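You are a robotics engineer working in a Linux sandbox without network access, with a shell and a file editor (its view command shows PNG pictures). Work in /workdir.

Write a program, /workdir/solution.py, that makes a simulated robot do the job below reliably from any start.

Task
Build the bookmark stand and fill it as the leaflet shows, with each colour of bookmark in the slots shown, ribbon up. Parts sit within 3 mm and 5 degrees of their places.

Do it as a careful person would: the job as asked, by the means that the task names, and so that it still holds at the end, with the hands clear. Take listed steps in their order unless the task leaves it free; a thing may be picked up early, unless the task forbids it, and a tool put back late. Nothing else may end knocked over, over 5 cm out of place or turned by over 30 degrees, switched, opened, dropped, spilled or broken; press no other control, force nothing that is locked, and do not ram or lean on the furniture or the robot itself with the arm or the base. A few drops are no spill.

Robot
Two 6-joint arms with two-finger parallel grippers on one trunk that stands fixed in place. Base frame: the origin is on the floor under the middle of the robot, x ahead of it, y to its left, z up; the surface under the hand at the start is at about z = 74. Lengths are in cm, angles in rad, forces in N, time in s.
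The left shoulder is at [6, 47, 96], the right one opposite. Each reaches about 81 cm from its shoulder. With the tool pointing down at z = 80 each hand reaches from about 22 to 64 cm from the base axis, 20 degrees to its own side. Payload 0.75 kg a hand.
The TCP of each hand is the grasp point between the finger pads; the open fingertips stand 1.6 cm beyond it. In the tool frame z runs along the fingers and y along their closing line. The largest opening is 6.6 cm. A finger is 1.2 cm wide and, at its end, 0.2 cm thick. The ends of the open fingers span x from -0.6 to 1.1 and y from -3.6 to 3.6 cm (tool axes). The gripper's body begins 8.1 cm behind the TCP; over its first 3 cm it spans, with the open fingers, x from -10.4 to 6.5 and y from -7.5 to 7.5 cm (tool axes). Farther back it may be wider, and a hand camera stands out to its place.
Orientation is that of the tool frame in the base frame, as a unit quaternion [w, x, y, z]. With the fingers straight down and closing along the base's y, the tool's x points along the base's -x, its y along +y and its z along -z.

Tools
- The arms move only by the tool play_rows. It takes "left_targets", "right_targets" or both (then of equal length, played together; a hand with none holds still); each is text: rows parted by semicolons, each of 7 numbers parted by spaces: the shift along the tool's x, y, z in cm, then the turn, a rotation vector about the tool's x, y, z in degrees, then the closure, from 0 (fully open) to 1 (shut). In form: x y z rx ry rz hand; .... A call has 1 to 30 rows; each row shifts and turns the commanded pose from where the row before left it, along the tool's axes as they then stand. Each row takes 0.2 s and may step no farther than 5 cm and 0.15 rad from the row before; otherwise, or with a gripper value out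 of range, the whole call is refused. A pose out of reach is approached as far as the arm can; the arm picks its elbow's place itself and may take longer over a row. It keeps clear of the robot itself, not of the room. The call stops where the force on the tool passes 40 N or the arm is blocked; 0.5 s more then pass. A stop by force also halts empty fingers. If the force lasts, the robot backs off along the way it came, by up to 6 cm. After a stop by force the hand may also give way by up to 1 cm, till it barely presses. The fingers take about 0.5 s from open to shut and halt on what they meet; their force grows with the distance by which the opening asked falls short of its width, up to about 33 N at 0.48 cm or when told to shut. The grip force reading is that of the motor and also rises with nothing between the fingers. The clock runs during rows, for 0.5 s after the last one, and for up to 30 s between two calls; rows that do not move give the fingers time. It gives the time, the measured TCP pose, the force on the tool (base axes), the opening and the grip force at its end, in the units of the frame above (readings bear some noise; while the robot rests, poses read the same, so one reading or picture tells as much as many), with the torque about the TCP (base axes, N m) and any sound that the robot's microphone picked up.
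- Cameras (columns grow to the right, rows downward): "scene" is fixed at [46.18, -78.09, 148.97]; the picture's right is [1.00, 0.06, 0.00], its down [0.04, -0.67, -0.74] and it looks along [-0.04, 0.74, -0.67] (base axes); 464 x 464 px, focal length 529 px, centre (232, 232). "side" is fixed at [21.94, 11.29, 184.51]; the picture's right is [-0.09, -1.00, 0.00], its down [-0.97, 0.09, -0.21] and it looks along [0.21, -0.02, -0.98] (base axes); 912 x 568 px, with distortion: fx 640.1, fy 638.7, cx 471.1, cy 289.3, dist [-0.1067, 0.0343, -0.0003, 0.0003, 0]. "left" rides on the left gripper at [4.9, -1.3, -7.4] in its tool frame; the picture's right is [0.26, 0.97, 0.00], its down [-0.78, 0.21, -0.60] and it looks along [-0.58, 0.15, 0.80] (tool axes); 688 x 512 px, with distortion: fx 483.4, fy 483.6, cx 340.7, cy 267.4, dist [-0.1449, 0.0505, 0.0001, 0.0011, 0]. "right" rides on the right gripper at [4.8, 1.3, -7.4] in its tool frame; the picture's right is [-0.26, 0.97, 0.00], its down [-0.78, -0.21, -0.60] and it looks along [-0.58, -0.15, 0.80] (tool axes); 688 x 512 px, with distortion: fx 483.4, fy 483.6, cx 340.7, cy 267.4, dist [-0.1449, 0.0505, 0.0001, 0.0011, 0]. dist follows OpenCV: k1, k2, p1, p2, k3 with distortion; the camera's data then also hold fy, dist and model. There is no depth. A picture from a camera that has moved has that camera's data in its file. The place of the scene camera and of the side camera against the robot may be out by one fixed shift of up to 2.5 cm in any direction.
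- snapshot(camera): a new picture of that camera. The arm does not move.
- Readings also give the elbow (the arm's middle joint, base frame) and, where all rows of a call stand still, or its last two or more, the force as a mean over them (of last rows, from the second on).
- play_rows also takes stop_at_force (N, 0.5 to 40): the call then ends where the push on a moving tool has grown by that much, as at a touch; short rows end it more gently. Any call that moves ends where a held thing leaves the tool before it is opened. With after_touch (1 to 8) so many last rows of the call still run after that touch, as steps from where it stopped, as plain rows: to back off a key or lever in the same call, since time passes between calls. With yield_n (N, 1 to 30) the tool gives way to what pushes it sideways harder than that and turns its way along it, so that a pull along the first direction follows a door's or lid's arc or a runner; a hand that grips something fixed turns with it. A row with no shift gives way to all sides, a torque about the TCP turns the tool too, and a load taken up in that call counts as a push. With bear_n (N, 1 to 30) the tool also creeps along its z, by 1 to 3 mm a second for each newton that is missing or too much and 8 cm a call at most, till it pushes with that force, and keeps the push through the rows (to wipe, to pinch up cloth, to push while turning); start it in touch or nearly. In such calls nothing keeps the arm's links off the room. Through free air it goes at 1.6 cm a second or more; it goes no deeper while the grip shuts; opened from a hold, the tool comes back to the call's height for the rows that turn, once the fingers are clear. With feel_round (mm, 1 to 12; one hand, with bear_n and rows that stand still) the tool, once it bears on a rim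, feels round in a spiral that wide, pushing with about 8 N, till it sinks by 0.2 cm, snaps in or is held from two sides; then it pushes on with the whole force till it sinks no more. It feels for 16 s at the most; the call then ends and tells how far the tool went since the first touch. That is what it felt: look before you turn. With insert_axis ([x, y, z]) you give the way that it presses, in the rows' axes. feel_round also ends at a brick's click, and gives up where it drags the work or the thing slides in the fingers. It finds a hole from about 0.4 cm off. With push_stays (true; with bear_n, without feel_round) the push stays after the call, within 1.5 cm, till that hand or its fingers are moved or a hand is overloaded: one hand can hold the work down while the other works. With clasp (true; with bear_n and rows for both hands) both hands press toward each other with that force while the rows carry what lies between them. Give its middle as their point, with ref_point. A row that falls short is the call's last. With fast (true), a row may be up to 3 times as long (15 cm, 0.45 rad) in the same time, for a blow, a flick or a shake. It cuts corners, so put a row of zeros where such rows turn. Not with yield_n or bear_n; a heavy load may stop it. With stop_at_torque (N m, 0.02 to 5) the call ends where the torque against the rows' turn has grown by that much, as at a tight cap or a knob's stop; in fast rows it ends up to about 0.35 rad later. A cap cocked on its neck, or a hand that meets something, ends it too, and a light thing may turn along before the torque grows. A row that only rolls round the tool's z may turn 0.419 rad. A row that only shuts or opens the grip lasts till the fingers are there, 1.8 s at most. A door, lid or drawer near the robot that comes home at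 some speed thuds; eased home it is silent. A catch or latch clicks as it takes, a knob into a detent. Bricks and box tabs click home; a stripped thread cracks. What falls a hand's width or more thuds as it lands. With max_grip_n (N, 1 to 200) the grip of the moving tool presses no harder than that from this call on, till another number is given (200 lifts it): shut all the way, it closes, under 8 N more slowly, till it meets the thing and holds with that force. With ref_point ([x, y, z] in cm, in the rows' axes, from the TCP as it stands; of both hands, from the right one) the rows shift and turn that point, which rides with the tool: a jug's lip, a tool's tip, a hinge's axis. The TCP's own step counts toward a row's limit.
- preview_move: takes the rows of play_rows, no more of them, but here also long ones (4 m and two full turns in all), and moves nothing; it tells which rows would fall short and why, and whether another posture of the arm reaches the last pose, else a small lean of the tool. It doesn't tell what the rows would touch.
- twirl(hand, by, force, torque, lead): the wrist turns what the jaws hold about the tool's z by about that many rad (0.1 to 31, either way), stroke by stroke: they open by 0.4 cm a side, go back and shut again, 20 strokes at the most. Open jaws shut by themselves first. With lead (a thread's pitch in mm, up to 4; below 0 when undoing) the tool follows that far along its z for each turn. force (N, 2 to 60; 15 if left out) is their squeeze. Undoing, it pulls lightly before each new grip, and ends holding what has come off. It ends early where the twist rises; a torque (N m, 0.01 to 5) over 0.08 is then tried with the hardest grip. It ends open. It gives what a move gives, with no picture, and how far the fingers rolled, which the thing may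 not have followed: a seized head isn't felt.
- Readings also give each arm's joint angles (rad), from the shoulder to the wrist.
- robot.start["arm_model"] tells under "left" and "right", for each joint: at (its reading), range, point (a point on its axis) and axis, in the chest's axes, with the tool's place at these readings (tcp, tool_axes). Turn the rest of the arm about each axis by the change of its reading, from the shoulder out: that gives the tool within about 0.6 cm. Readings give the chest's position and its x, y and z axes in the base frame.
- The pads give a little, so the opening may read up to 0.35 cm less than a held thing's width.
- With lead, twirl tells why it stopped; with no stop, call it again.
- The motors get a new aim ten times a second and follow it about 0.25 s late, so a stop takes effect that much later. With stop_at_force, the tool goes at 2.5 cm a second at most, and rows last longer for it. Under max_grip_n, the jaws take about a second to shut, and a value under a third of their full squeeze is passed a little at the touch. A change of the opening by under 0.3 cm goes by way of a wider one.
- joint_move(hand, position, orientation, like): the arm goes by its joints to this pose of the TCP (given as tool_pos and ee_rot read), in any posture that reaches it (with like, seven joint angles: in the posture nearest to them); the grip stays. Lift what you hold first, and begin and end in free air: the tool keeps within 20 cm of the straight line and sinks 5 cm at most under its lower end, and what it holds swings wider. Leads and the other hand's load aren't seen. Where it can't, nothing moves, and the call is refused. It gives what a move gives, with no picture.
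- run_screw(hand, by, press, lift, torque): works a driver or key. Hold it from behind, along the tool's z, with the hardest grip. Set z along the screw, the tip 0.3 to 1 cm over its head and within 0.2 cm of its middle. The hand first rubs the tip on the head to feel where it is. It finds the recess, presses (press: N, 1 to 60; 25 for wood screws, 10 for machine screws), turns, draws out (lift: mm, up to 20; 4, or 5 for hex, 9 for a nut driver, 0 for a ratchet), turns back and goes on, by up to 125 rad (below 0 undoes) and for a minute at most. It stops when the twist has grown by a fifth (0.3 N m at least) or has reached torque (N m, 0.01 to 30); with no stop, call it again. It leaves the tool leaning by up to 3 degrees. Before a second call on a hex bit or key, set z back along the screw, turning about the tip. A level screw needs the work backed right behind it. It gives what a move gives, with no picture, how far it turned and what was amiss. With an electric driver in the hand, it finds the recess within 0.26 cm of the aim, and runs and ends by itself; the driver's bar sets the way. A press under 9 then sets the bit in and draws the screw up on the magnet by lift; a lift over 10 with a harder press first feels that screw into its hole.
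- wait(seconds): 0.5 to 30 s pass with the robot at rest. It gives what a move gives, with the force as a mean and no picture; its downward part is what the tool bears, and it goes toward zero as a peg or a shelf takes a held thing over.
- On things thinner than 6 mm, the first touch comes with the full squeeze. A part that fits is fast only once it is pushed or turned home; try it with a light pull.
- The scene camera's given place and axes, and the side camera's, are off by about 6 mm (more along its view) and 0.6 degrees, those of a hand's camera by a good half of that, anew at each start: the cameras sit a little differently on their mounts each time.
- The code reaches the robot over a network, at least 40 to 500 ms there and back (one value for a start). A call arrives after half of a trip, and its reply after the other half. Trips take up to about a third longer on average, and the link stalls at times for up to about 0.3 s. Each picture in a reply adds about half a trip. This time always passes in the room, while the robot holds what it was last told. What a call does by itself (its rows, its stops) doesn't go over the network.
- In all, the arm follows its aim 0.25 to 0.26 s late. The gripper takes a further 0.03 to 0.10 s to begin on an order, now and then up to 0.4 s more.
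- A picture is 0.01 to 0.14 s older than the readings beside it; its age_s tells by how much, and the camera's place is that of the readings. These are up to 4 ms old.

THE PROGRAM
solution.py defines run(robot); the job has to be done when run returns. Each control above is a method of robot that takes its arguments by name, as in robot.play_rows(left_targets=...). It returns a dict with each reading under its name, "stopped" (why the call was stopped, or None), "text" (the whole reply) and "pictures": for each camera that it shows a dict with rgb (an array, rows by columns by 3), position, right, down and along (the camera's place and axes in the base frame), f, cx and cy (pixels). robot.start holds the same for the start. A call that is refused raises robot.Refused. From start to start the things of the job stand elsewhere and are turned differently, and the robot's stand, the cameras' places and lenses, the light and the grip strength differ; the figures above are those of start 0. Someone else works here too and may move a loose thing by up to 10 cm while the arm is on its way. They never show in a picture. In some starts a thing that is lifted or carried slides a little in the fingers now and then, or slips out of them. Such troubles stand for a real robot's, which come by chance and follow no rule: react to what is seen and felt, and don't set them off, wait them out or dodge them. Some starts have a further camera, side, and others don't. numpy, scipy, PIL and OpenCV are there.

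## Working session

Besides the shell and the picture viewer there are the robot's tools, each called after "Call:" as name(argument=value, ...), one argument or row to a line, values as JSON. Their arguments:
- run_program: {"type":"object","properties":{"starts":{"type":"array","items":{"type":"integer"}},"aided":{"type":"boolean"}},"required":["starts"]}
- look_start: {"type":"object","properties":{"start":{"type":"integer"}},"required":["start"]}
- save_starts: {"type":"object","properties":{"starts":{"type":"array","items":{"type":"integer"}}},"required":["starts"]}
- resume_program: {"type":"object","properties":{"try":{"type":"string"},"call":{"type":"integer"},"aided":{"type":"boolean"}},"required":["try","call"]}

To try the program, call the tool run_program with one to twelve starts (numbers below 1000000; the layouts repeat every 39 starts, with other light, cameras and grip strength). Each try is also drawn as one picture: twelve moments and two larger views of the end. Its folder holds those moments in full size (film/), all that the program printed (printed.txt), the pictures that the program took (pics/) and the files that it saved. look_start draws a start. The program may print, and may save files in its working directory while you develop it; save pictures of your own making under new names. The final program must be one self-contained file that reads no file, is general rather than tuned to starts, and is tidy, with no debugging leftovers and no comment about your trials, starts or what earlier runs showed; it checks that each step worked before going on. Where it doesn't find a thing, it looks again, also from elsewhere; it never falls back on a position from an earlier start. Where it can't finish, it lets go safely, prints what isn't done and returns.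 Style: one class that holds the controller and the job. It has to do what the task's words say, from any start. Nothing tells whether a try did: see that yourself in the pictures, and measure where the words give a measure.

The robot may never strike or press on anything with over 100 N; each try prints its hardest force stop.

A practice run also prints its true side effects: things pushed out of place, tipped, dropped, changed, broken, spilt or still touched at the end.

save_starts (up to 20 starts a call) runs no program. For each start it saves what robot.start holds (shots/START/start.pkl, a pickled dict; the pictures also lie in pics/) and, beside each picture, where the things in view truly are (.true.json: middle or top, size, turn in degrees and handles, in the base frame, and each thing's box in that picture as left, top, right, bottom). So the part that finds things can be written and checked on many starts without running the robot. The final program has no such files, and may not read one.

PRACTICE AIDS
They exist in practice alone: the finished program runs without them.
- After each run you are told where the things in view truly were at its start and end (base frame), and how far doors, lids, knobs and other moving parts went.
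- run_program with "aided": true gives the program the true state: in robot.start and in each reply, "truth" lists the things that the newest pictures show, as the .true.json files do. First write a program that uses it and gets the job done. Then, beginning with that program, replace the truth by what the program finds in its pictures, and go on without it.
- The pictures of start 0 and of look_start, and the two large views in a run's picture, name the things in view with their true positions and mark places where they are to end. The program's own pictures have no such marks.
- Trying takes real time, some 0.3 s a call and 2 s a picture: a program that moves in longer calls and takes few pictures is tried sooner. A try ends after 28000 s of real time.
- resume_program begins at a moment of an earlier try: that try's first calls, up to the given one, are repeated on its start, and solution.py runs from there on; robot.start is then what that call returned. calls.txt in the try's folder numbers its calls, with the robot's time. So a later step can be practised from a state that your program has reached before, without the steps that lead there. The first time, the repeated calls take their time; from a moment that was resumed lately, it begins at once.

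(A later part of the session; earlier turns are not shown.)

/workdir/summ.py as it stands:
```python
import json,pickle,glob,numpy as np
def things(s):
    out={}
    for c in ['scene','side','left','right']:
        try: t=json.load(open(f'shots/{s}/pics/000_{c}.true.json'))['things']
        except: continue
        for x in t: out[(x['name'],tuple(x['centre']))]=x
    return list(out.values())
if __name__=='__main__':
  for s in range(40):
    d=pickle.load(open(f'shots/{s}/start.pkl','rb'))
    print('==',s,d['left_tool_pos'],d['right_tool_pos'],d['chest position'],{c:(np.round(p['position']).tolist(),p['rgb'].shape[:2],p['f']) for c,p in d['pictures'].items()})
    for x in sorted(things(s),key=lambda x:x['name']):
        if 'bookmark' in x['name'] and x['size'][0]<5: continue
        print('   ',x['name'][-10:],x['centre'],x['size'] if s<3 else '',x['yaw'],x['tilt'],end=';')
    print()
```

Call:
look_start(
  start=2,
)

```text
clock: 0.0
left_tool_pos: [35.09, 2.95, 95.27]
left_ee_rot: [-0.006, 0.004, 1.0, 0.01]
left_contact_force: [0.2, 0.1, 0.6]
left_wrist_torque: [-0.02, 0.0, -0.01]
left_opening: 6.6
left_finger_force: 0.0
left_joint angles: [0.986, 0.668, 0.0, 0.923, 0.0, 1.574, 0.979]
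left_elbow: [18.81, 27.6, 115.91]
right_tool_pos: [42.19, -33.98, 101.94]
right_ee_rot: [-0.01, -0.001, 1.0, -0.002]
right_contact_force: [0.0, -0.1, -0.9]
right_wrist_torque: [-0.06, -0.01, -0.02]
right_opening: 6.6
right_finger_force: 0.1
right_joint angles: [0.344, 0.105, 0.0, 1.578, 0.003, 1.48, 0.34]
right_elbow: [14.5, -43.99, 125.2]
chest position: [-0.01, 0.03, 96.0]
chest axes: [[1.0, 0.0, 0.0], [0.0, 1.0, 0.0], [0.0, 0.0, 1.0]]
pictures: runs/003_start2/pics/000_scene.png, runs/003_start2/pics/000_right.png, runs/003_start2/pics/000_left.png, runs/003_start2/pics/000_side.png
```

View /workdir/runs/003_start2/pics/000_side.png

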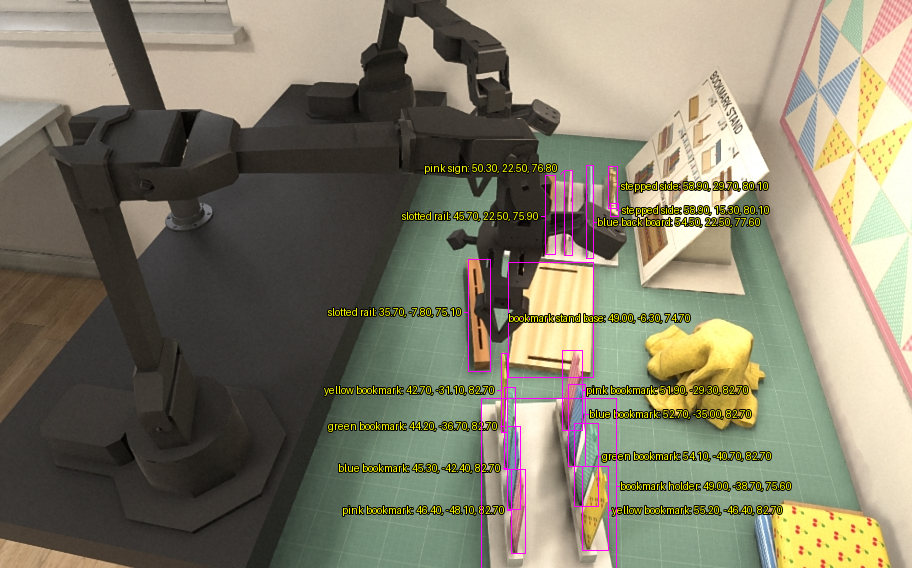

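View /workdir/runs/003_start2/pics/000_left.png

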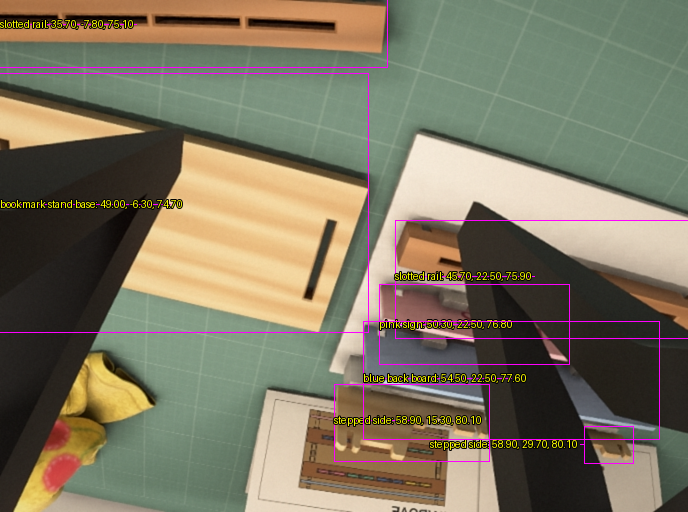

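```bash
cd /workdir; python3 -c "
from summ import *
print([x for x in things(3) if 'parts board' in x['name']])
print([s for s in range(40) if not glob.glob(f'shots/{s}/pics/000_side.png')])
"
```

```text
[{'name': 'wood parts board', 'centre': [54.5, 27.5, 75.9], 'size': [28.0, 22.0, 3.8], 'yaw': -90.0, 'tilt': 0, 'foot_top_z': [74.0, 77.8]}]
[]
```

```bash
cd /workdir; mkdir -p dev; cat > dev/base0.py <<'E'
import numpy as np, pickle, time, os, sys
from scipy.spatial.transform import Rotation as Rot
def q2R(q): return Rot.from_quat([q[1],q[2],q[3],q[0]]).as_matrix()
DOWN=np.diag([-1.,1,-1])
def Rz(d): return Rot.from_euler('z',d,degrees=True).as_matrix()
def Ry(d): return Rot.from_euler('y',d,degrees=True).as_matrix()
def Rx(d): return Rot.from_euler('x',d,degrees=True).as_matrix()
class C:
    def __init__(s,robot):
        s.r=robot; s.last=robot.start; s.grip={'left':0,'right':0}; s.log=[]
        s.cmd={h:s.pose(h) for h in s.grip}
    def pose(s,h): return np.array(s.last[h+'_tool_pos'],float),q2R(s.last[h+'_ee_rot'])
    def go(s,h,p,R,step=3,hold=0,**kw):
        p0,R0=s.cmd[h]; p=np.array(p,float)
        rv=Rot.from_matrix(R0.T@R).as_rotvec()
        n=int(max(1,np.ceil(np.linalg.norm(p-p0)/step),np.ceil(np.linalg.norm(rv)/0.13)))
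        rows=[];Rc=R0
        for i in range(n):
            rows.append(list(Rc.T@(p-p0)/n)+list(np.degrees(rv/n))+[s.grip[h]]); Rc=Rc@Rot.from_rotvec(rv/n).as_matrix()
        rows+=[[0]*6+[s.grip[h]]]*hold
        for k in range(0,len(rows),30):
            s.last=s.r.play_rows(**{h+'_targets':'; '.join(' '.join('%.4f'%v for v in r) for r in rows[k:k+30])},**kw)
        s.cmd[h]=(p,R)
        q,Q=s.pose(h)
        print(h,'t',s.last['clock'],'cmd',np.round(p,2),'err',np.round(q-p,2),np.round(np.degrees(Rot.from_matrix(Q@R.T).as_rotvec()),1),'F',s.last[h+'_contact_force'],s.last['stopped'])
    def snap(s,c):
        r=s.r.snapshot(camera=c); s.log.append(r); return r
    def save(s): pickle.dump(s.log,open('log.pkl','wb'))
E
cat dev/base0.py > solution.py; cat >> solution.py <<'E'
def run(robot):
    print(os.getcwd(),os.listdir('.'),os.path.exists('/workdir/dev'),os.cpu_count())
    c=C(robot)
    c.go('left',[40,25,104],DOWN)
    print({k:(v if k!='pictures' else list(v)) for k,v in c.last.items() if k not in('text','truth')})
    print(c.last['text'])
    for i in range(3): c.go('left',[40,25,104],DOWN)
    r=c.snap('left'); print(r.keys(),r['text'])
    c.go('left',[55,27,102],Ry(-25)@DOWN@Rz(15)); c.snap('left')
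    c.go('left',[64,30,94],Ry(-25)@DOWN@Rz(15)); c.snap('left')
    c.go('left',[64,20,90],Ry(-25)@DOWN@Rz(15)); c.snap('left')
    c.go('left',[64,36,90],Ry(-25)@DOWN@Rz(15)); c.snap('left')
    c.go('left',[68,36,100],Ry(-25)@DOWN@Rz(15)); c.snap('left')
    c.go('left',[68,20,100],Ry(-25)@DOWN@Rz(15)); c.snap('left')
    c.go('left',[55,21,90],Ry(-20)@DOWN@Rz(15)); c.snap('left')
    c.save()
E
```

```text
(no output)
```

Call:
run_program(
  starts=[0],
  aided=true,
)

```text
start 0: the program ran to its end; ended at 24 s after 19 calls; force stops 0; side effects: none; picture: runs/004_start0/film.png
truly, at the start (base frame, cm): bookmark stand base middle [49.9, -6.3, 74.7], turned -161.0 degrees; stepped side middle [63.9, 34.7, 80.1], turned -90.0 degrees; stepped side middle [63.9, 20.3, 80.1], turned -90.0 degrees; slotted rail middle [38.8, 29.9, 75.6], turned 130.0 degrees; slotted rail middle [50.7, 27.5, 75.9], turned -90.0 degrees; pink sign middle [55.3, 27.5, 76.8], turned -90.0 degrees; blue back board middle [59.5, 27.5, 77.6], turned -90.0 degrees; green bookmark middle [58.1, -37.0, 82.7], turned -91.0 degrees; pink bookmark middle [49.0, -42.7, 82.7], turned -91.0 degrees; yellow bookmark middle [48.9, -25.3, 82.7], turned -91.0 degrees; blue bookmark middle [57.8, -31.2, 82.7], turned -91.0 degrees; yellow bookmark middle [58.0, -42.8, 82.7], turned -91.0 degrees; blue bookmark middle [49.1, -36.9, 82.7], turned -91.0 degrees; green bookmark middle [49.1, -31.1, 82.7], turned -91.0 degrees; pink bookmark middle [58.2, -25.4, 82.7], turned -91.0 degrees; bookmark holder middle [53.5, -34.1, 75.6], turned -91.0 degrees
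truly, at the end (base frame, cm): bookmark stand base middle [49.9, -6.3, 74.7], turned -161.0 degrees; stepped side middle [63.9, 34.7, 80.1], turned -90.0 degrees; stepped side middle [63.9, 20.3, 80.1], turned -90.0 degrees; slotted rail middle [38.8, 29.9, 75.6], turned 130.0 degrees; slotted rail middle [50.7, 27.5, 75.9], turned -90.0 degrees; pink sign middle [55.3, 27.5, 76.8], turned -90.0 degrees; blue back board middle [59.5, 27.5, 77.6], turned -90.0 degrees; green bookmark middle [58.1, -37.0, 82.7], turned -91.0 degrees; pink bookmark middle [49.0, -42.7, 82.7], turned -91.0 degrees; yellow bookmark middle [48.9, -25.3, 82.7], turned -91.0 degrees; blue bookmark middle [57.8, -31.2, 82.7], turned -91.0 degrees; yellow bookmark middle [58.0, -42.8, 82.7], turned -91.0 degrees; blue bookmark middle [49.1, -36.9, 82.7], turned -91.0 degrees; green bookmark middle [49.1, -31.1, 82.7], turned -91.0 degrees; pink bookmark middle [58.2, -25.4, 82.7], turned -91.0 degrees; wood parts board middle [54.5, 27.5, 75.9], turned -90.0 degrees
: [0.13, 0.04, 0.09], 'left_opening': 6.6, 'left_finger_force': 0.0, 'left_joint angles': [0.579, 0.169, 0.0, 1.433, 0.0, 1.548, 0.583], 'left_elbow': [15.19, 41.01, 124.6], 'right_tool_pos': [37.4, -18.38, 101.24], 'right_ee_rot': [-0.009, -0.003, 1.0, -0.008], 'right_contact_force': [0.7, 0.5, -0.2], 'right_wrist_torque': [-0.03, 0.02, -0.02], 'right_opening': 6.6, 'right_finger_force': 0.0, 'right_joint angles': [0.738, 0.244, 0.0, 1.407, 0.0, 1.511, 0.733], 'right_elbow': [15.7, -38.21, 123.72], "left joints allow a turn about the tool's z of": [3.491, -2.443], 'chest position': [-0.0, -0.0, 96.0], 'chest axes': [[1.0, 0.0, 0.0], [0.0, 1.0, 0.0], [0.0, 0.0, 1.0]], 'pictures': []}
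clock: 1.8
left_tool_pos: [40.11, 24.69, 103.63]
left_ee_rot: [-0.003, -0.003, 1.0, 0.002]
left_contact_force: [7.4, -5.1, 1.7]
left_wrist_torque: [0.13, 0.04, 0.09]
left_opening: 6.6
left_finger_force: 0.0
left_joint angles: [0.579, 0.169, 0.0, 1.433, 0.0, 1.548, 0.583]
left_elbow: [15.19, 41.01, 124.6]
right_tool_pos: [37.4, -18.38, 101.24]
right_ee_rot: [-0.009, -0.003, 1.0, -0.008]
right_contact_force: [0.7, 0.5, -0.2]
right_wrist_torque: [-0.03, 0.02, -0.02]
right_opening: 6.6
right_finger_force: 0.0
right_joint angles: [0.738, 0.244, 0.0, 1.407, 0.0, 1.511, 0.733]
right_elbow: [15.7, -38.21, 123.72]
left joints allow a turn about the tool's z of: [3.491, -2.443]
chest position: [-0.0, -0.0, 96.0]
chest axes: [[1.0, 0.0, 0.0], [0.0, 1.0, 0.0], [0.0, 0.0, 1.0]]
left t 2.9 cmd [ 40.  25. 104.] err [ 0.1  -0.33 -0.38] [0.2 0.3 0.3] F [6.1, -4.6, 2.0] None
left t 4.0 cmd [ 40.  25. 104.] err [ 0.09 -0.32 -0.39] [0.2 0.3 0.3] F [6.8, -3.9, 2.2] None
left t 5.1 cmd [ 40.  25. 104.] err [ 0.08 -0.31 -0.39] [0.2 0.3 0.3] F [5.6, -4.1, 2.3] None
dict_keys(['stopped', 'text', 'taken', 'truth', 'pictures']) taken
left t 8.0 cmd [ 55.  27. 102.] err [-0.27 -0.03 -0.14] [-0.4  0.8  0.2] F [-3.7, 2.3, -0.9] None
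left t 10.5 cmd [64. 30. 94.] err [-0.45 -0.13 -0.22] [-0.3  0.9  0. ] F [-9.8, 3.3, -2.0] None
left t 12.8 cmd [64. 20. 90.] err [-0.21 -0.13 -0.2 ] [-0.2  0.7 -0.3] F [-12.4, 7.1, -1.1] None
left t 15.6 cmd [64. 36. 90.] err [ 0.11 -0.25 -1.29] [-0.5  1.4  0.2] F [11.6, -2.2, 0.1] None
left t 17.9 cmd [ 68.  36. 100.] err [-0.04 -0.19 -0.57] [-0.6  0.7 -0.1] F [-15.1, 2.1, -3.7] None
left t 20.1 cmd [ 68.  20. 100.] err [-0.15  8.72  0.13] [-0.8 -0.2 -0.4] F [-3.2, -0.1, 1.3] None
left t 23.0 cmd [55. 21. 90.] err [ 0.06  8.79 -0.85] [-0.4  1.1 -0.1] F [9.0, -2.5, -0.7] None
```

```bash
cd /workdir; ls runs/004_start0 runs/004_start0/pics | head -50; head -c 700 runs/004_start0/printed.txt; cat runs/004_start0/calls.txt | cut -c1-150 | head; cat > mont.py <<'E'
import sys
from PIL import Image, ImageDraw
def mont(files,out,cols=2,rot=True,scale=1.0):
    ims=[Image.open(f).convert('RGB') for f in files]
    ims=[m.rotate(180) if (rot and m.size==(688,512)) else m for m in ims]
    w=max(m.size[0] for m in ims); h=max(m.size[1] for m in ims)
    w,h=int(w*scale),int(h*scale)
    W=Image.new('RGB',(w*cols,h*((len(ims)+cols-1)//cols)))
    for i,m in enumerate(ims):
        m=m.resize((int(m.size[0]*scale),int(m.size[1]*scale)),Image.LANCZOS)
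        ImageDraw.Draw(m).text((3,3),files[i].split('/')[-1],fill=(255,0,255))
        W.paste(m,((i%cols)*w,(i//cols)*h))
    W.save(out,quality=90)
if __name__=='__main__':
    mont(sys.argv[4:],sys.argv[1],int(sys.argv[2]),True,float(sys.argv[3]))
E
python3 mont.py my/m.jpg 3 1 $(ls runs/004_start0/pics/*_left.png | tail -8)
```

```text
runs/004_start0:
calls.txt
film
film.png
log.pkl
pics
printed.txt
solution.py

runs/004_start0/pics:
000_left.json
000_left.png
000_right.json
000_right.png
000_scene.json
000_scene.png
000_side.json
000_side.png
006_left.json
006_left.png
008_left.json
008_left.png
011_left.json
011_left.png
013_left.json
013_left.png
016_left.json
016_left.png
018_left.json
018_left.png
020_left.json
020_left.png
023_left.json
023_left.png
/workdir/runs/004_start0 ['.link', 'solution.py', 'printed.txt', 'pics'] True 2
left t 1.8 cmd [ 40.  25. 104.] err [ 0.11 -0.31 -0.37] [0.2 0.3 0.3] F [7.4, -5.1, 1.7] None
{'stopped': None, 'clock': 1.8, 'left_tool_pos': [40.11, 24.69, 103.63], 'left_ee_rot': [-0.003, -0.003, 1.0, 0.002], 'left_contact_force': [7.4, -5.1, 1.7], 'left_wrist_torque': [0.13, 0.04, 0.09], 'left_opening': 6.6, 'left_finger_force': 0.0, 'left_joint angles': [0.579, 0.169, 0.0, 1.433, 0.0, 1.548, 0.583], 'left_elbow': [15.19, 41.01, 124.6], 'right_tool_pos': [37.4, -18.38, 101.24], 'right_ee_rot': [-0.009, -0.003, 1.0, -0.008], 'right_contact_force': [0.7, 0.5, -0.2], 'right_wrist_torque': [-0.03, 0.02, -0.02], '1 1.8 s play_rows
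2 2.9 s play_rows
3 4.0 s play_rows
4 5.1 s play_rows
5 5.5 s snapshot
6 8.0 s play_rows
7 8.4 s snapshot
8 10.5 s play_rows
9 10.9 s snapshot
10 12.8 s play_rows
```

View /workdir/my/m.jpg

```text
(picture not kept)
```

```bash
cd /workdir; cat > cam.py <<'E'
import numpy as np, cv2
def proj(p,X):
    X=np.asarray(X,float)-p['position']
    x=X@p['right'];y=X@p['down'];z=X@p['along']
    x=x/z;y=y/z
    d=p.get('dist')
    if d is not None:
        r=x*x+y*y;k=1+d[0]*r+d[1]*r*r
        x,y=x*k+2*d[2]*x*y+d[3]*(r+2*x*x),y*k+d[2]*(r+2*y*y)+2*d[3]*x*y
    return np.stack([p['f']*x+p['cx'],p.get('fy',p['f'])*y+p['cy']],-1)
def rect(p,o,u,v,nu,nv):
    a,b=np.meshgrid(np.arange(nu),np.arange(nv))
    X=np.array(o)+a[...,None]*np.array(u)+b[...,None]*np.array(v)
    m=proj(p,X).astype(np.float32)
    return cv2.remap(p['rgb'],m[...,0],m[...,1],cv2.INTER_CUBIC)
E
python3 -c "
from summ import *
from cam import *
from PIL import Image
ims=[]
for s in range(40):
    d=pickle.load(open(f'shots/{s}/start.pkl','rb'))
    t=things(s)
    b=[x for x in t if x['name']=='blue back board'][0]['centre']
    c=np.array([b[0]+15,b[1],88])
    best=max(['scene','side'],key=lambda k:(lambda p:p['f']/np.linalg.norm(p['position']-c)**2*((p['position']-c)@[-.9,0,.4]))(d['pictures'][k]))
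    im=rect(d['pictures'][best],[b[0]+22,b[1]+26,104],[0,-.22,0],[-.09,0,-.2],240,160)
    cv2.putText(im,str(s),(2,155),0,.6,(255,0,0),2);ims.append(im)
    bm=[x for x in t if x['name'].endswith(' bookmark')]
    cc=np.mean([x['centre'] for x in bm],0);a=np.radians(bm[0]['yaw'])
    u=np.array([np.cos(a),np.sin(a),0]);v=np.array([-np.sin(a),np.cos(a),0])
    bm.sort(key=lambda x:(np.sign((x['centre']-cc)@v),(x['centre']-cc)@u))
    print(s,''.join(x['name'][0] for x in bm),end='; ')
Image.fromarray(np.vstack([np.hstack(ims[i:i+8]) for i in range(0,40,8)])).save('my/m.jpg',quality=92)
"
```

```text
0 ygbppbgy; 1 ygbppbgy; 2 ygbppbgy; 3 ygbppbgy; 4 ygbppbgy; 5 ygbppbgy; 6 ygbppbgy; 7 ygbppbgy; 8 ygbppbgy; 9 ygbppbgy; 10 ygbppbgy; 11 ygbppbgy; 12 ygbppbgy; 13 ygbppbgy; 14 ygbppbgy; 15 ygbppbgy; 16 ygbppbgy; 17 ygbppbgy; 18 ygbppbgy; 19 ygbppbgy; 20 ygbppbgy; 21 ygbppbgy; 22 ygbppbgy; 23 ygbppbgy; 24 ygbppbgy; 25 ygbppbgy; 26 ygbppbgy; 27 ygbppbgy; 28 ygbppbgy; 29 ygbppbgy; 30 ygbppbgy; 31 ygbppbgy; 32 ygbppbgy; 33 ygbppbgy; 34 ygbppbgy; 35 ygbppbgy; 36 ygbppbgy; 37 ygbppbgy; 38 ygbppbgy; 39 ygbppbgy; 
```

View /workdir/my/m.jpg

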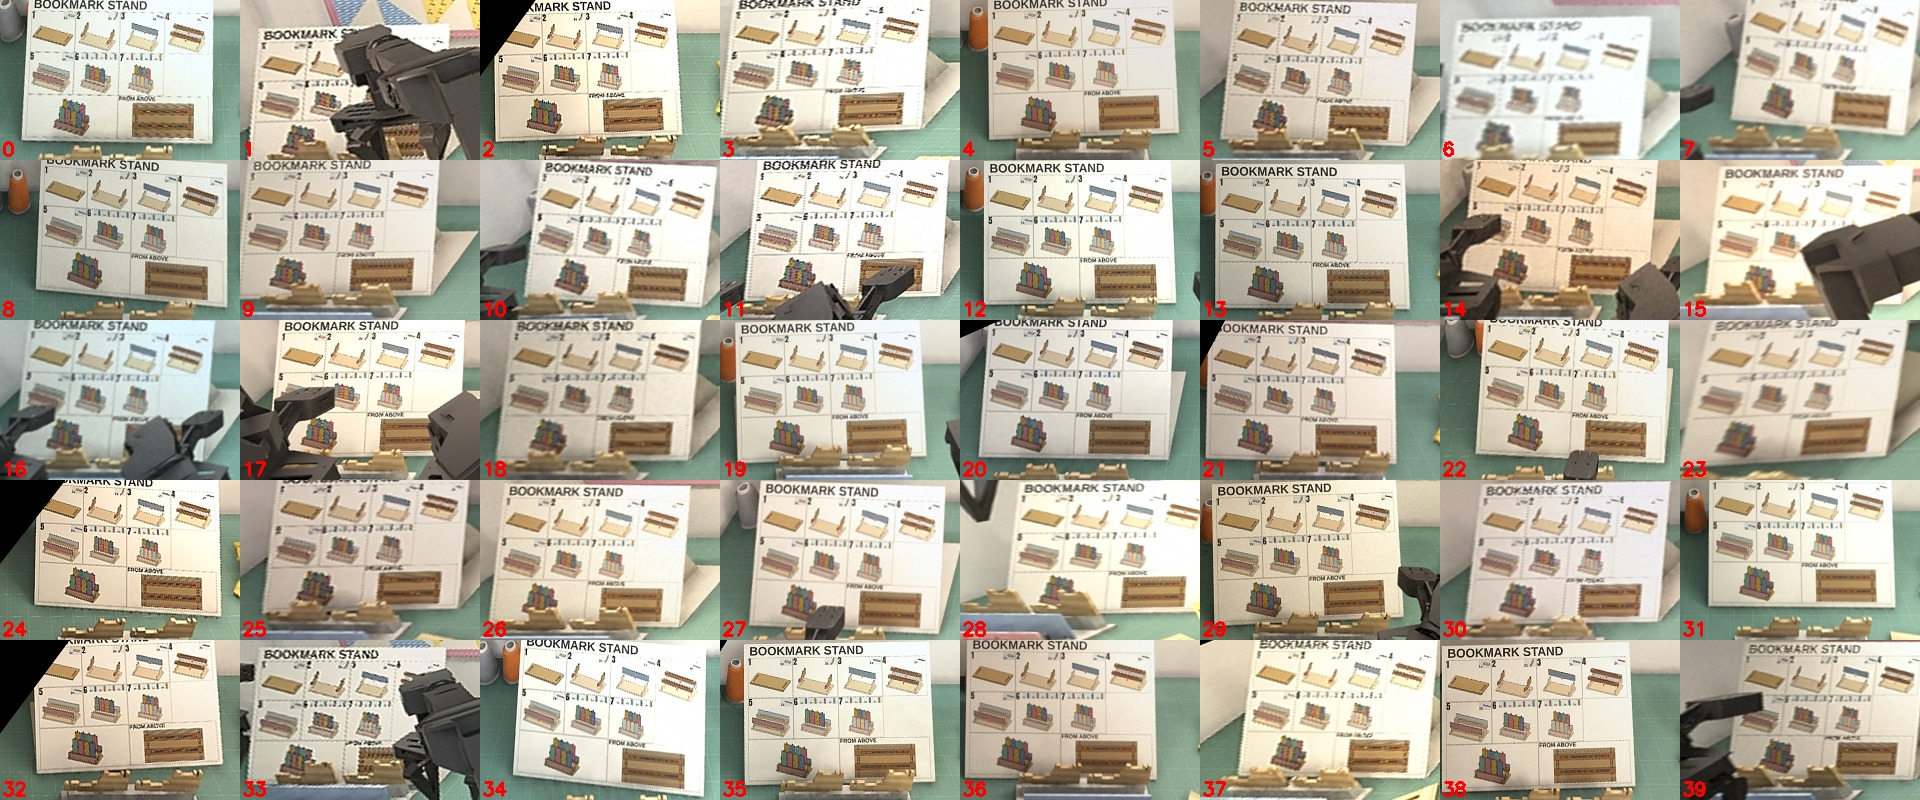

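```bash
cd /workdir
cat dev/base0.py > solution.py; cat >> solution.py <<'E'
def run(robot):
    c=C(robot); steps=[]
    def step(h,d,**kw):
        p,R=c.cmd[h]; c.go(h,p+d,R,**kw); steps.append((c.cmd[h],{k:v for k,v in c.last.items() if k not in('text','truth','pictures')}))
    c.go('left',[42,27,92],DOWN@Rz(15)); c.snap('left')
    c.go('left',[50,34,84],Ry(-30)@DOWN@Rz(15)); c.snap('left')
    c.go('left',[58,34,84],Ry(-30)@DOWN@Rz(15)); c.snap('left')
    c.go('left',[56,21,84],Ry(-30)@DOWN@Rz(15)); c.snap('left')
    c.go('left',[47,18,82],Ry(-20)@DOWN@Rz(15)); c.snap('left')
    c.go('left',[47,25,92],DOWN@Rz(15))
    c.go('left',[55,38,90],Rx(-20)@Rz(-90)@DOWN); c.snap('left')
    c.grip['left']=0.93
    c.go('left',[55,38,90],Rx(-20)@Rz(-90)@DOWN,hold=3); c.snap('left');c.snap('scene');c.snap('side')
    c.go('left',[35,35,100],DOWN)
    c.go('right',[38,-12,90],Rz(20)@DOWN); c.snap('right')
    c.go('right',[37,-11,80],Rz(20)@DOWN); c.snap('right')
    c.go('right',[36,-12,88],Rz(20)@DOWN)
    for ax in range(3):
        e=np.eye(3)[ax]*0.2
        for k in [1]*6+[-1]*12+[1]*6: step('right',e*k)
    c.go('right',[36,-15,100],DOWN)
    c.go('right',[36,-32,94],Ry(-15)@DOWN@Rz(-15)); c.snap('right')
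    c.go('right',[38,-27,84],Ry(-30)@DOWN@Rz(-15)); c.snap('right')
    c.go('right',[36,-32,100],DOWN)
    c.go('right',[53.5,-46,94],Rx(15)@Rz(90)@DOWN); c.snap('right')
    c.go('right',[45,-25,100],Rz(45)@DOWN)
    c.grip['right']=1
    c.go('right',[40,3,96],Rx(25)@Rz(0)@DOWN);c.snap('right')
    c.go('right',[40,3,76.5],Rx(25)@Rz(0)@DOWN);c.snap('right')
    c.go('right',[37,-14,76.5],Rx(25)@Rz(0)@DOWN,step=0.6);c.snap('right')
    c.go('right',[35,-10,95],Rx(25)@Rz(0)@DOWN);c.snap('side')
    c.save(); pickle.dump(steps,open('steps.pkl','wb'))
E
```

```text
(no output)
```

Call:
run_program(
  starts=[0],
  aided=true,
)

```text
start 0: the program ran to its end; ended at 145 s after 112 calls; force stops 0; side effects: none; picture: runs/005_start0/film.png
truly, at the start (base frame, cm): bookmark stand base middle [49.9, -6.3, 74.7], turned -161.0 degrees; stepped side middle [63.9, 34.7, 80.1], turned -90.0 degrees; stepped side middle [63.9, 20.3, 80.1], turned -90.0 degrees; slotted rail middle [38.8, 29.9, 75.6], turned 130.0 degrees; slotted rail middle [50.7, 27.5, 75.9], turned -90.0 degrees; pink sign middle [55.3, 27.5, 76.8], turned -90.0 degrees; blue back board middle [59.5, 27.5, 77.6], turned -90.0 degrees; green bookmark middle [58.1, -37.0, 82.7], turned -91.0 degrees; pink bookmark middle [49.0, -42.7, 82.7], turned -91.0 degrees; yellow bookmark middle [48.9, -25.3, 82.7], turned -91.0 degrees; blue bookmark middle [57.8, -31.2, 82.7], turned -91.0 degrees; yellow bookmark middle [58.0, -42.8, 82.7], turned -91.0 degrees; blue bookmark middle [49.1, -36.9, 82.7], turned -91.0 degrees; green bookmark middle [49.1, -31.1, 82.7], turned -91.0 degrees; pink bookmark middle [58.2, -25.4, 82.7], turned -91.0 degrees; bookmark holder middle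 [53.5, -34.1, 75.6], turned -91.0 degrees
truly, at the end (base frame, cm): bookmark stand base middle [49.1, -10.8, 74.7], turned -141.0 degrees; stepped side middle [63.9, 34.7, 80.1], turned -90.0 degrees; stepped side middle [63.9, 20.3, 80.1], turned -90.0 degrees; slotted rail middle [38.8, 29.9, 75.6], turned 130.0 degrees; slotted rail middle [50.7, 27.5, 75.9], turned -90.0 degrees; pink sign middle [55.3, 27.5, 76.8], turned -90.0 degrees; blue back board middle [59.5, 27.5, 77.6], turned -90.0 degrees; green bookmark middle [58.4, -37.4, 82.7], turned -91.0 degrees; pink bookmark middle [49.4, -43.1, 82.7], turned -91.0 degrees; yellow bookmark middle [49.1, -25.7, 82.7], turned -91.0 degrees; blue bookmark middle [58.0, -31.6, 82.7], turned -91.0 degrees; yellow bookmark middle [58.3, -43.2, 82.7], turned -91.0 degrees; blue bookmark middle [49.4, -37.3, 82.7], turned -91.0 degrees; green bookmark middle [49.4, -31.5, 82.7], turned -91.0 degrees; pink bookmark middle [58.5, -25.9, 82.7], turned -91.0 degrees; wood parts board middle [54.5, 27.5, 75.9], turned -90.0 degrees
ight t 96.6 cmd [ 36.  -12.   88.4] err [ 0.2 -0.1  0.2] [ 0.  -0.2  0. ] F [0.7, 1.2, 0.7] None
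right t 97.7 cmd [ 36.  -12.   88.2] err [ 0.25 -0.05  0.4 ] [ 0.2 -0.3  0. ] F [-0.6, -1.1, 1.9] None
right t 98.8 cmd [ 36. -12.  88.] err [0.34 0.06 0.56] [ 0.6 -0.6  0. ] F [0.5, 0.2, 2.9] None
right t 99.9 cmd [ 36.  -12.   87.8] err [0.33 0.08 0.61] [ 0.6 -0.6  0. ] F [0.8, 0.6, 2.4] None
right t 101.0 cmd [ 36.  -12.   87.6] err [0.34 0.1  0.63] [ 0.6 -0.6  0. ] F [1.6, 0.2, 3.5] None
right t 102.1 cmd [ 36.  -12.   87.4] err [0.34 0.1  0.66] [ 0.6 -0.6  0. ] F [1.1, -0.4, 2.5] None
right t 103.2 cmd [ 36.  -12.   87.2] err [0.32 0.08 0.68] [ 0.6 -0.6  0. ] F [1.4, 0.6, 2.1] None
right t 104.4 cmd [ 36. -12.  87.] err [0.3  0.08 0.64] [ 0.6 -0.5  0. ] F [1.8, 0.5, 3.2] None
right t 105.5 cmd [ 36.  -12.   86.8] err [0.34 0.11 0.68] [ 0.6 -0.7  0. ] F [1.7, -0.2, 3.3] None
right t 106.6 cmd [ 36. -12.  87.] err [0.29 0.08 0.39] [ 0.6 -0.5  0. ] F [-1.2, -1.5, 2.6] None
right t 107.7 cmd [ 36.  -12.   87.2] err [ 0.2  -0.01  0.18] [ 0.3 -0.4  0. ] F [-0.6, -1.2, 0.9] None
right t 108.8 cmd [ 36.  -12.   87.4] err [ 0.16 -0.1  -0.02] [ 0.  -0.2  0. ] F [-0.6, -0.1, -0.1] None
right t 109.9 cmd [ 36.  -12.   87.6] err [ 0.07 -0.2  -0.22] [-0.2  0.1  0. ] F [-0.6, -1.5, -0.9] None
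right t 111.0 cmd [ 36.  -12.   87.8] err [ 0.   -0.29 -0.43] [-0.5  0.3  0. ] F [-2.9, -3.0, -1.8] None
right t 112.2 cmd [ 36. -12.  88.] err [-0.04 -0.34 -0.6 ] [-0.6  0.4  0. ] F [0.9, -0.9, -2.1] None
right t 114.1 cmd [ 36. -15. 100.] err [-0.06 -0.1  -0.94] [-0.9  1.   0.7] F [0.1, 0.2, -2.7] None
right t 116.5 cmd [ 36. -32.  94.] err [-0.12  0.22 -0.02] [ 0.4  0.4 -0.5] F [4.7, 4.2, 0.2] None
right t 118.8 cmd [ 38. -27.  84.] err [0.33 0.11 0.59] [ 0.7 -0.2 -0.3] F [0.8, -1.0, 2.3] None
right t 121.5 cmd [ 36. -32. 100.] err [-0.09 -0.02 -0.59] [-0.2  0.5  0.1] F [0.0, 0.4, -3.7] None
right t 125.1 cmd [ 53.5 -46.   94. ] err [-0.35  0.14 -0.12] [ 0.6  0.4 -0.2] F [-8.4, 2.0, -1.8] None
right t 128.2 cmd [ 45. -25. 100.] err [-0.25 -0.14 -0.04] [0.6 0.  0.3] F [-7.4, -4.9, -1.8] None
right t 131.3 cmd [40.  3. 96.] err [ 0.07 -0.11 -0.06] [-0.6  0.   0.5] F [-6.9, -9.1, -1.6] None
right t 134.2 cmd [40.   3.  76.5] err [0.12 0.08 0.66] [-0.  -0.3  0.3] F [0.4, 1.2, 2.6] None
right t 141.6 cmd [ 37.  -14.   76.5] err [-0.31  1.11  0.37] [0.5 0.  0.9] F [4.6, 8.1, 0.3] None
right t 144.5 cmd [ 35. -10.  95.] err [ 0.02 -0.52 -1.02] [-0.9  0.9 -0. ] F [-0.4, -0.3, -3.8] None
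```

```bash
cd /workdir; ls -l --time-style=full-iso runs/005_start0/ | cut -c30-; python3 mont.py my/m.jpg 3 0.9 $(ls runs/005_start0/pics/*_left.png | tail -7) $(ls runs/005_start0/pics/*_right.png | tail -8 | head -5); python3 -c "
import pickle,numpy as np
st=pickle.load(open('runs/005_start0/steps.pkl','rb'))
for k in range(3):
  print(k,np.round([s[1]['right_tool_pos'][k]-[36,-12,88][k] for s in st[24*k:24*k+24]],2).tolist())
"
```

```text
2246 1970-01-01 00:00:00.000000000 +0000 calls.txt
4096 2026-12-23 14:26:56.144938411 +0000 film
9503 1970-01-01 00:00:00.000000000 +0000 film.png
7026 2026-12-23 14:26:47.944938779 +0000 log.pkl
4096 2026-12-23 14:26:47.900299371 +0000 pics
9473 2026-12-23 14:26:46.679544721 +0000 printed.txt
3295 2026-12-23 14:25:28.946550099 +0000 solution.py
9865 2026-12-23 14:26:47.948804908 +0000 steps.pkl
0 [0.04, 0.18, 0.2, 0.5, 0.71, 0.88, 0.89, 0.92, 0.89, 0.69, 0.5, 0.25, 0.01, -0.16, -0.41, -0.66, -0.78, -0.99, -1.0, -1.03, -0.91, -0.7, -0.48, -0.21]
1 [0.04, 0.17, 0.28, 0.49, 0.67, 0.91, 0.93, 0.96, 0.93, 0.64, 0.44, 0.2, -0.03, -0.17, -0.43, -0.57, -0.83, -1.09, -1.1, -1.1, -1.07, -0.77, -0.58, -0.34]
2 [0.19, 0.23, 0.3, 0.33, 0.53, 0.55, 0.58, 0.61, 0.63, 0.6, 0.6, 0.56, 0.41, 0.23, 0.06, -0.12, -0.36, -0.52, -0.61, -0.62, -0.62, -0.62, -0.63, -0.6]
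```

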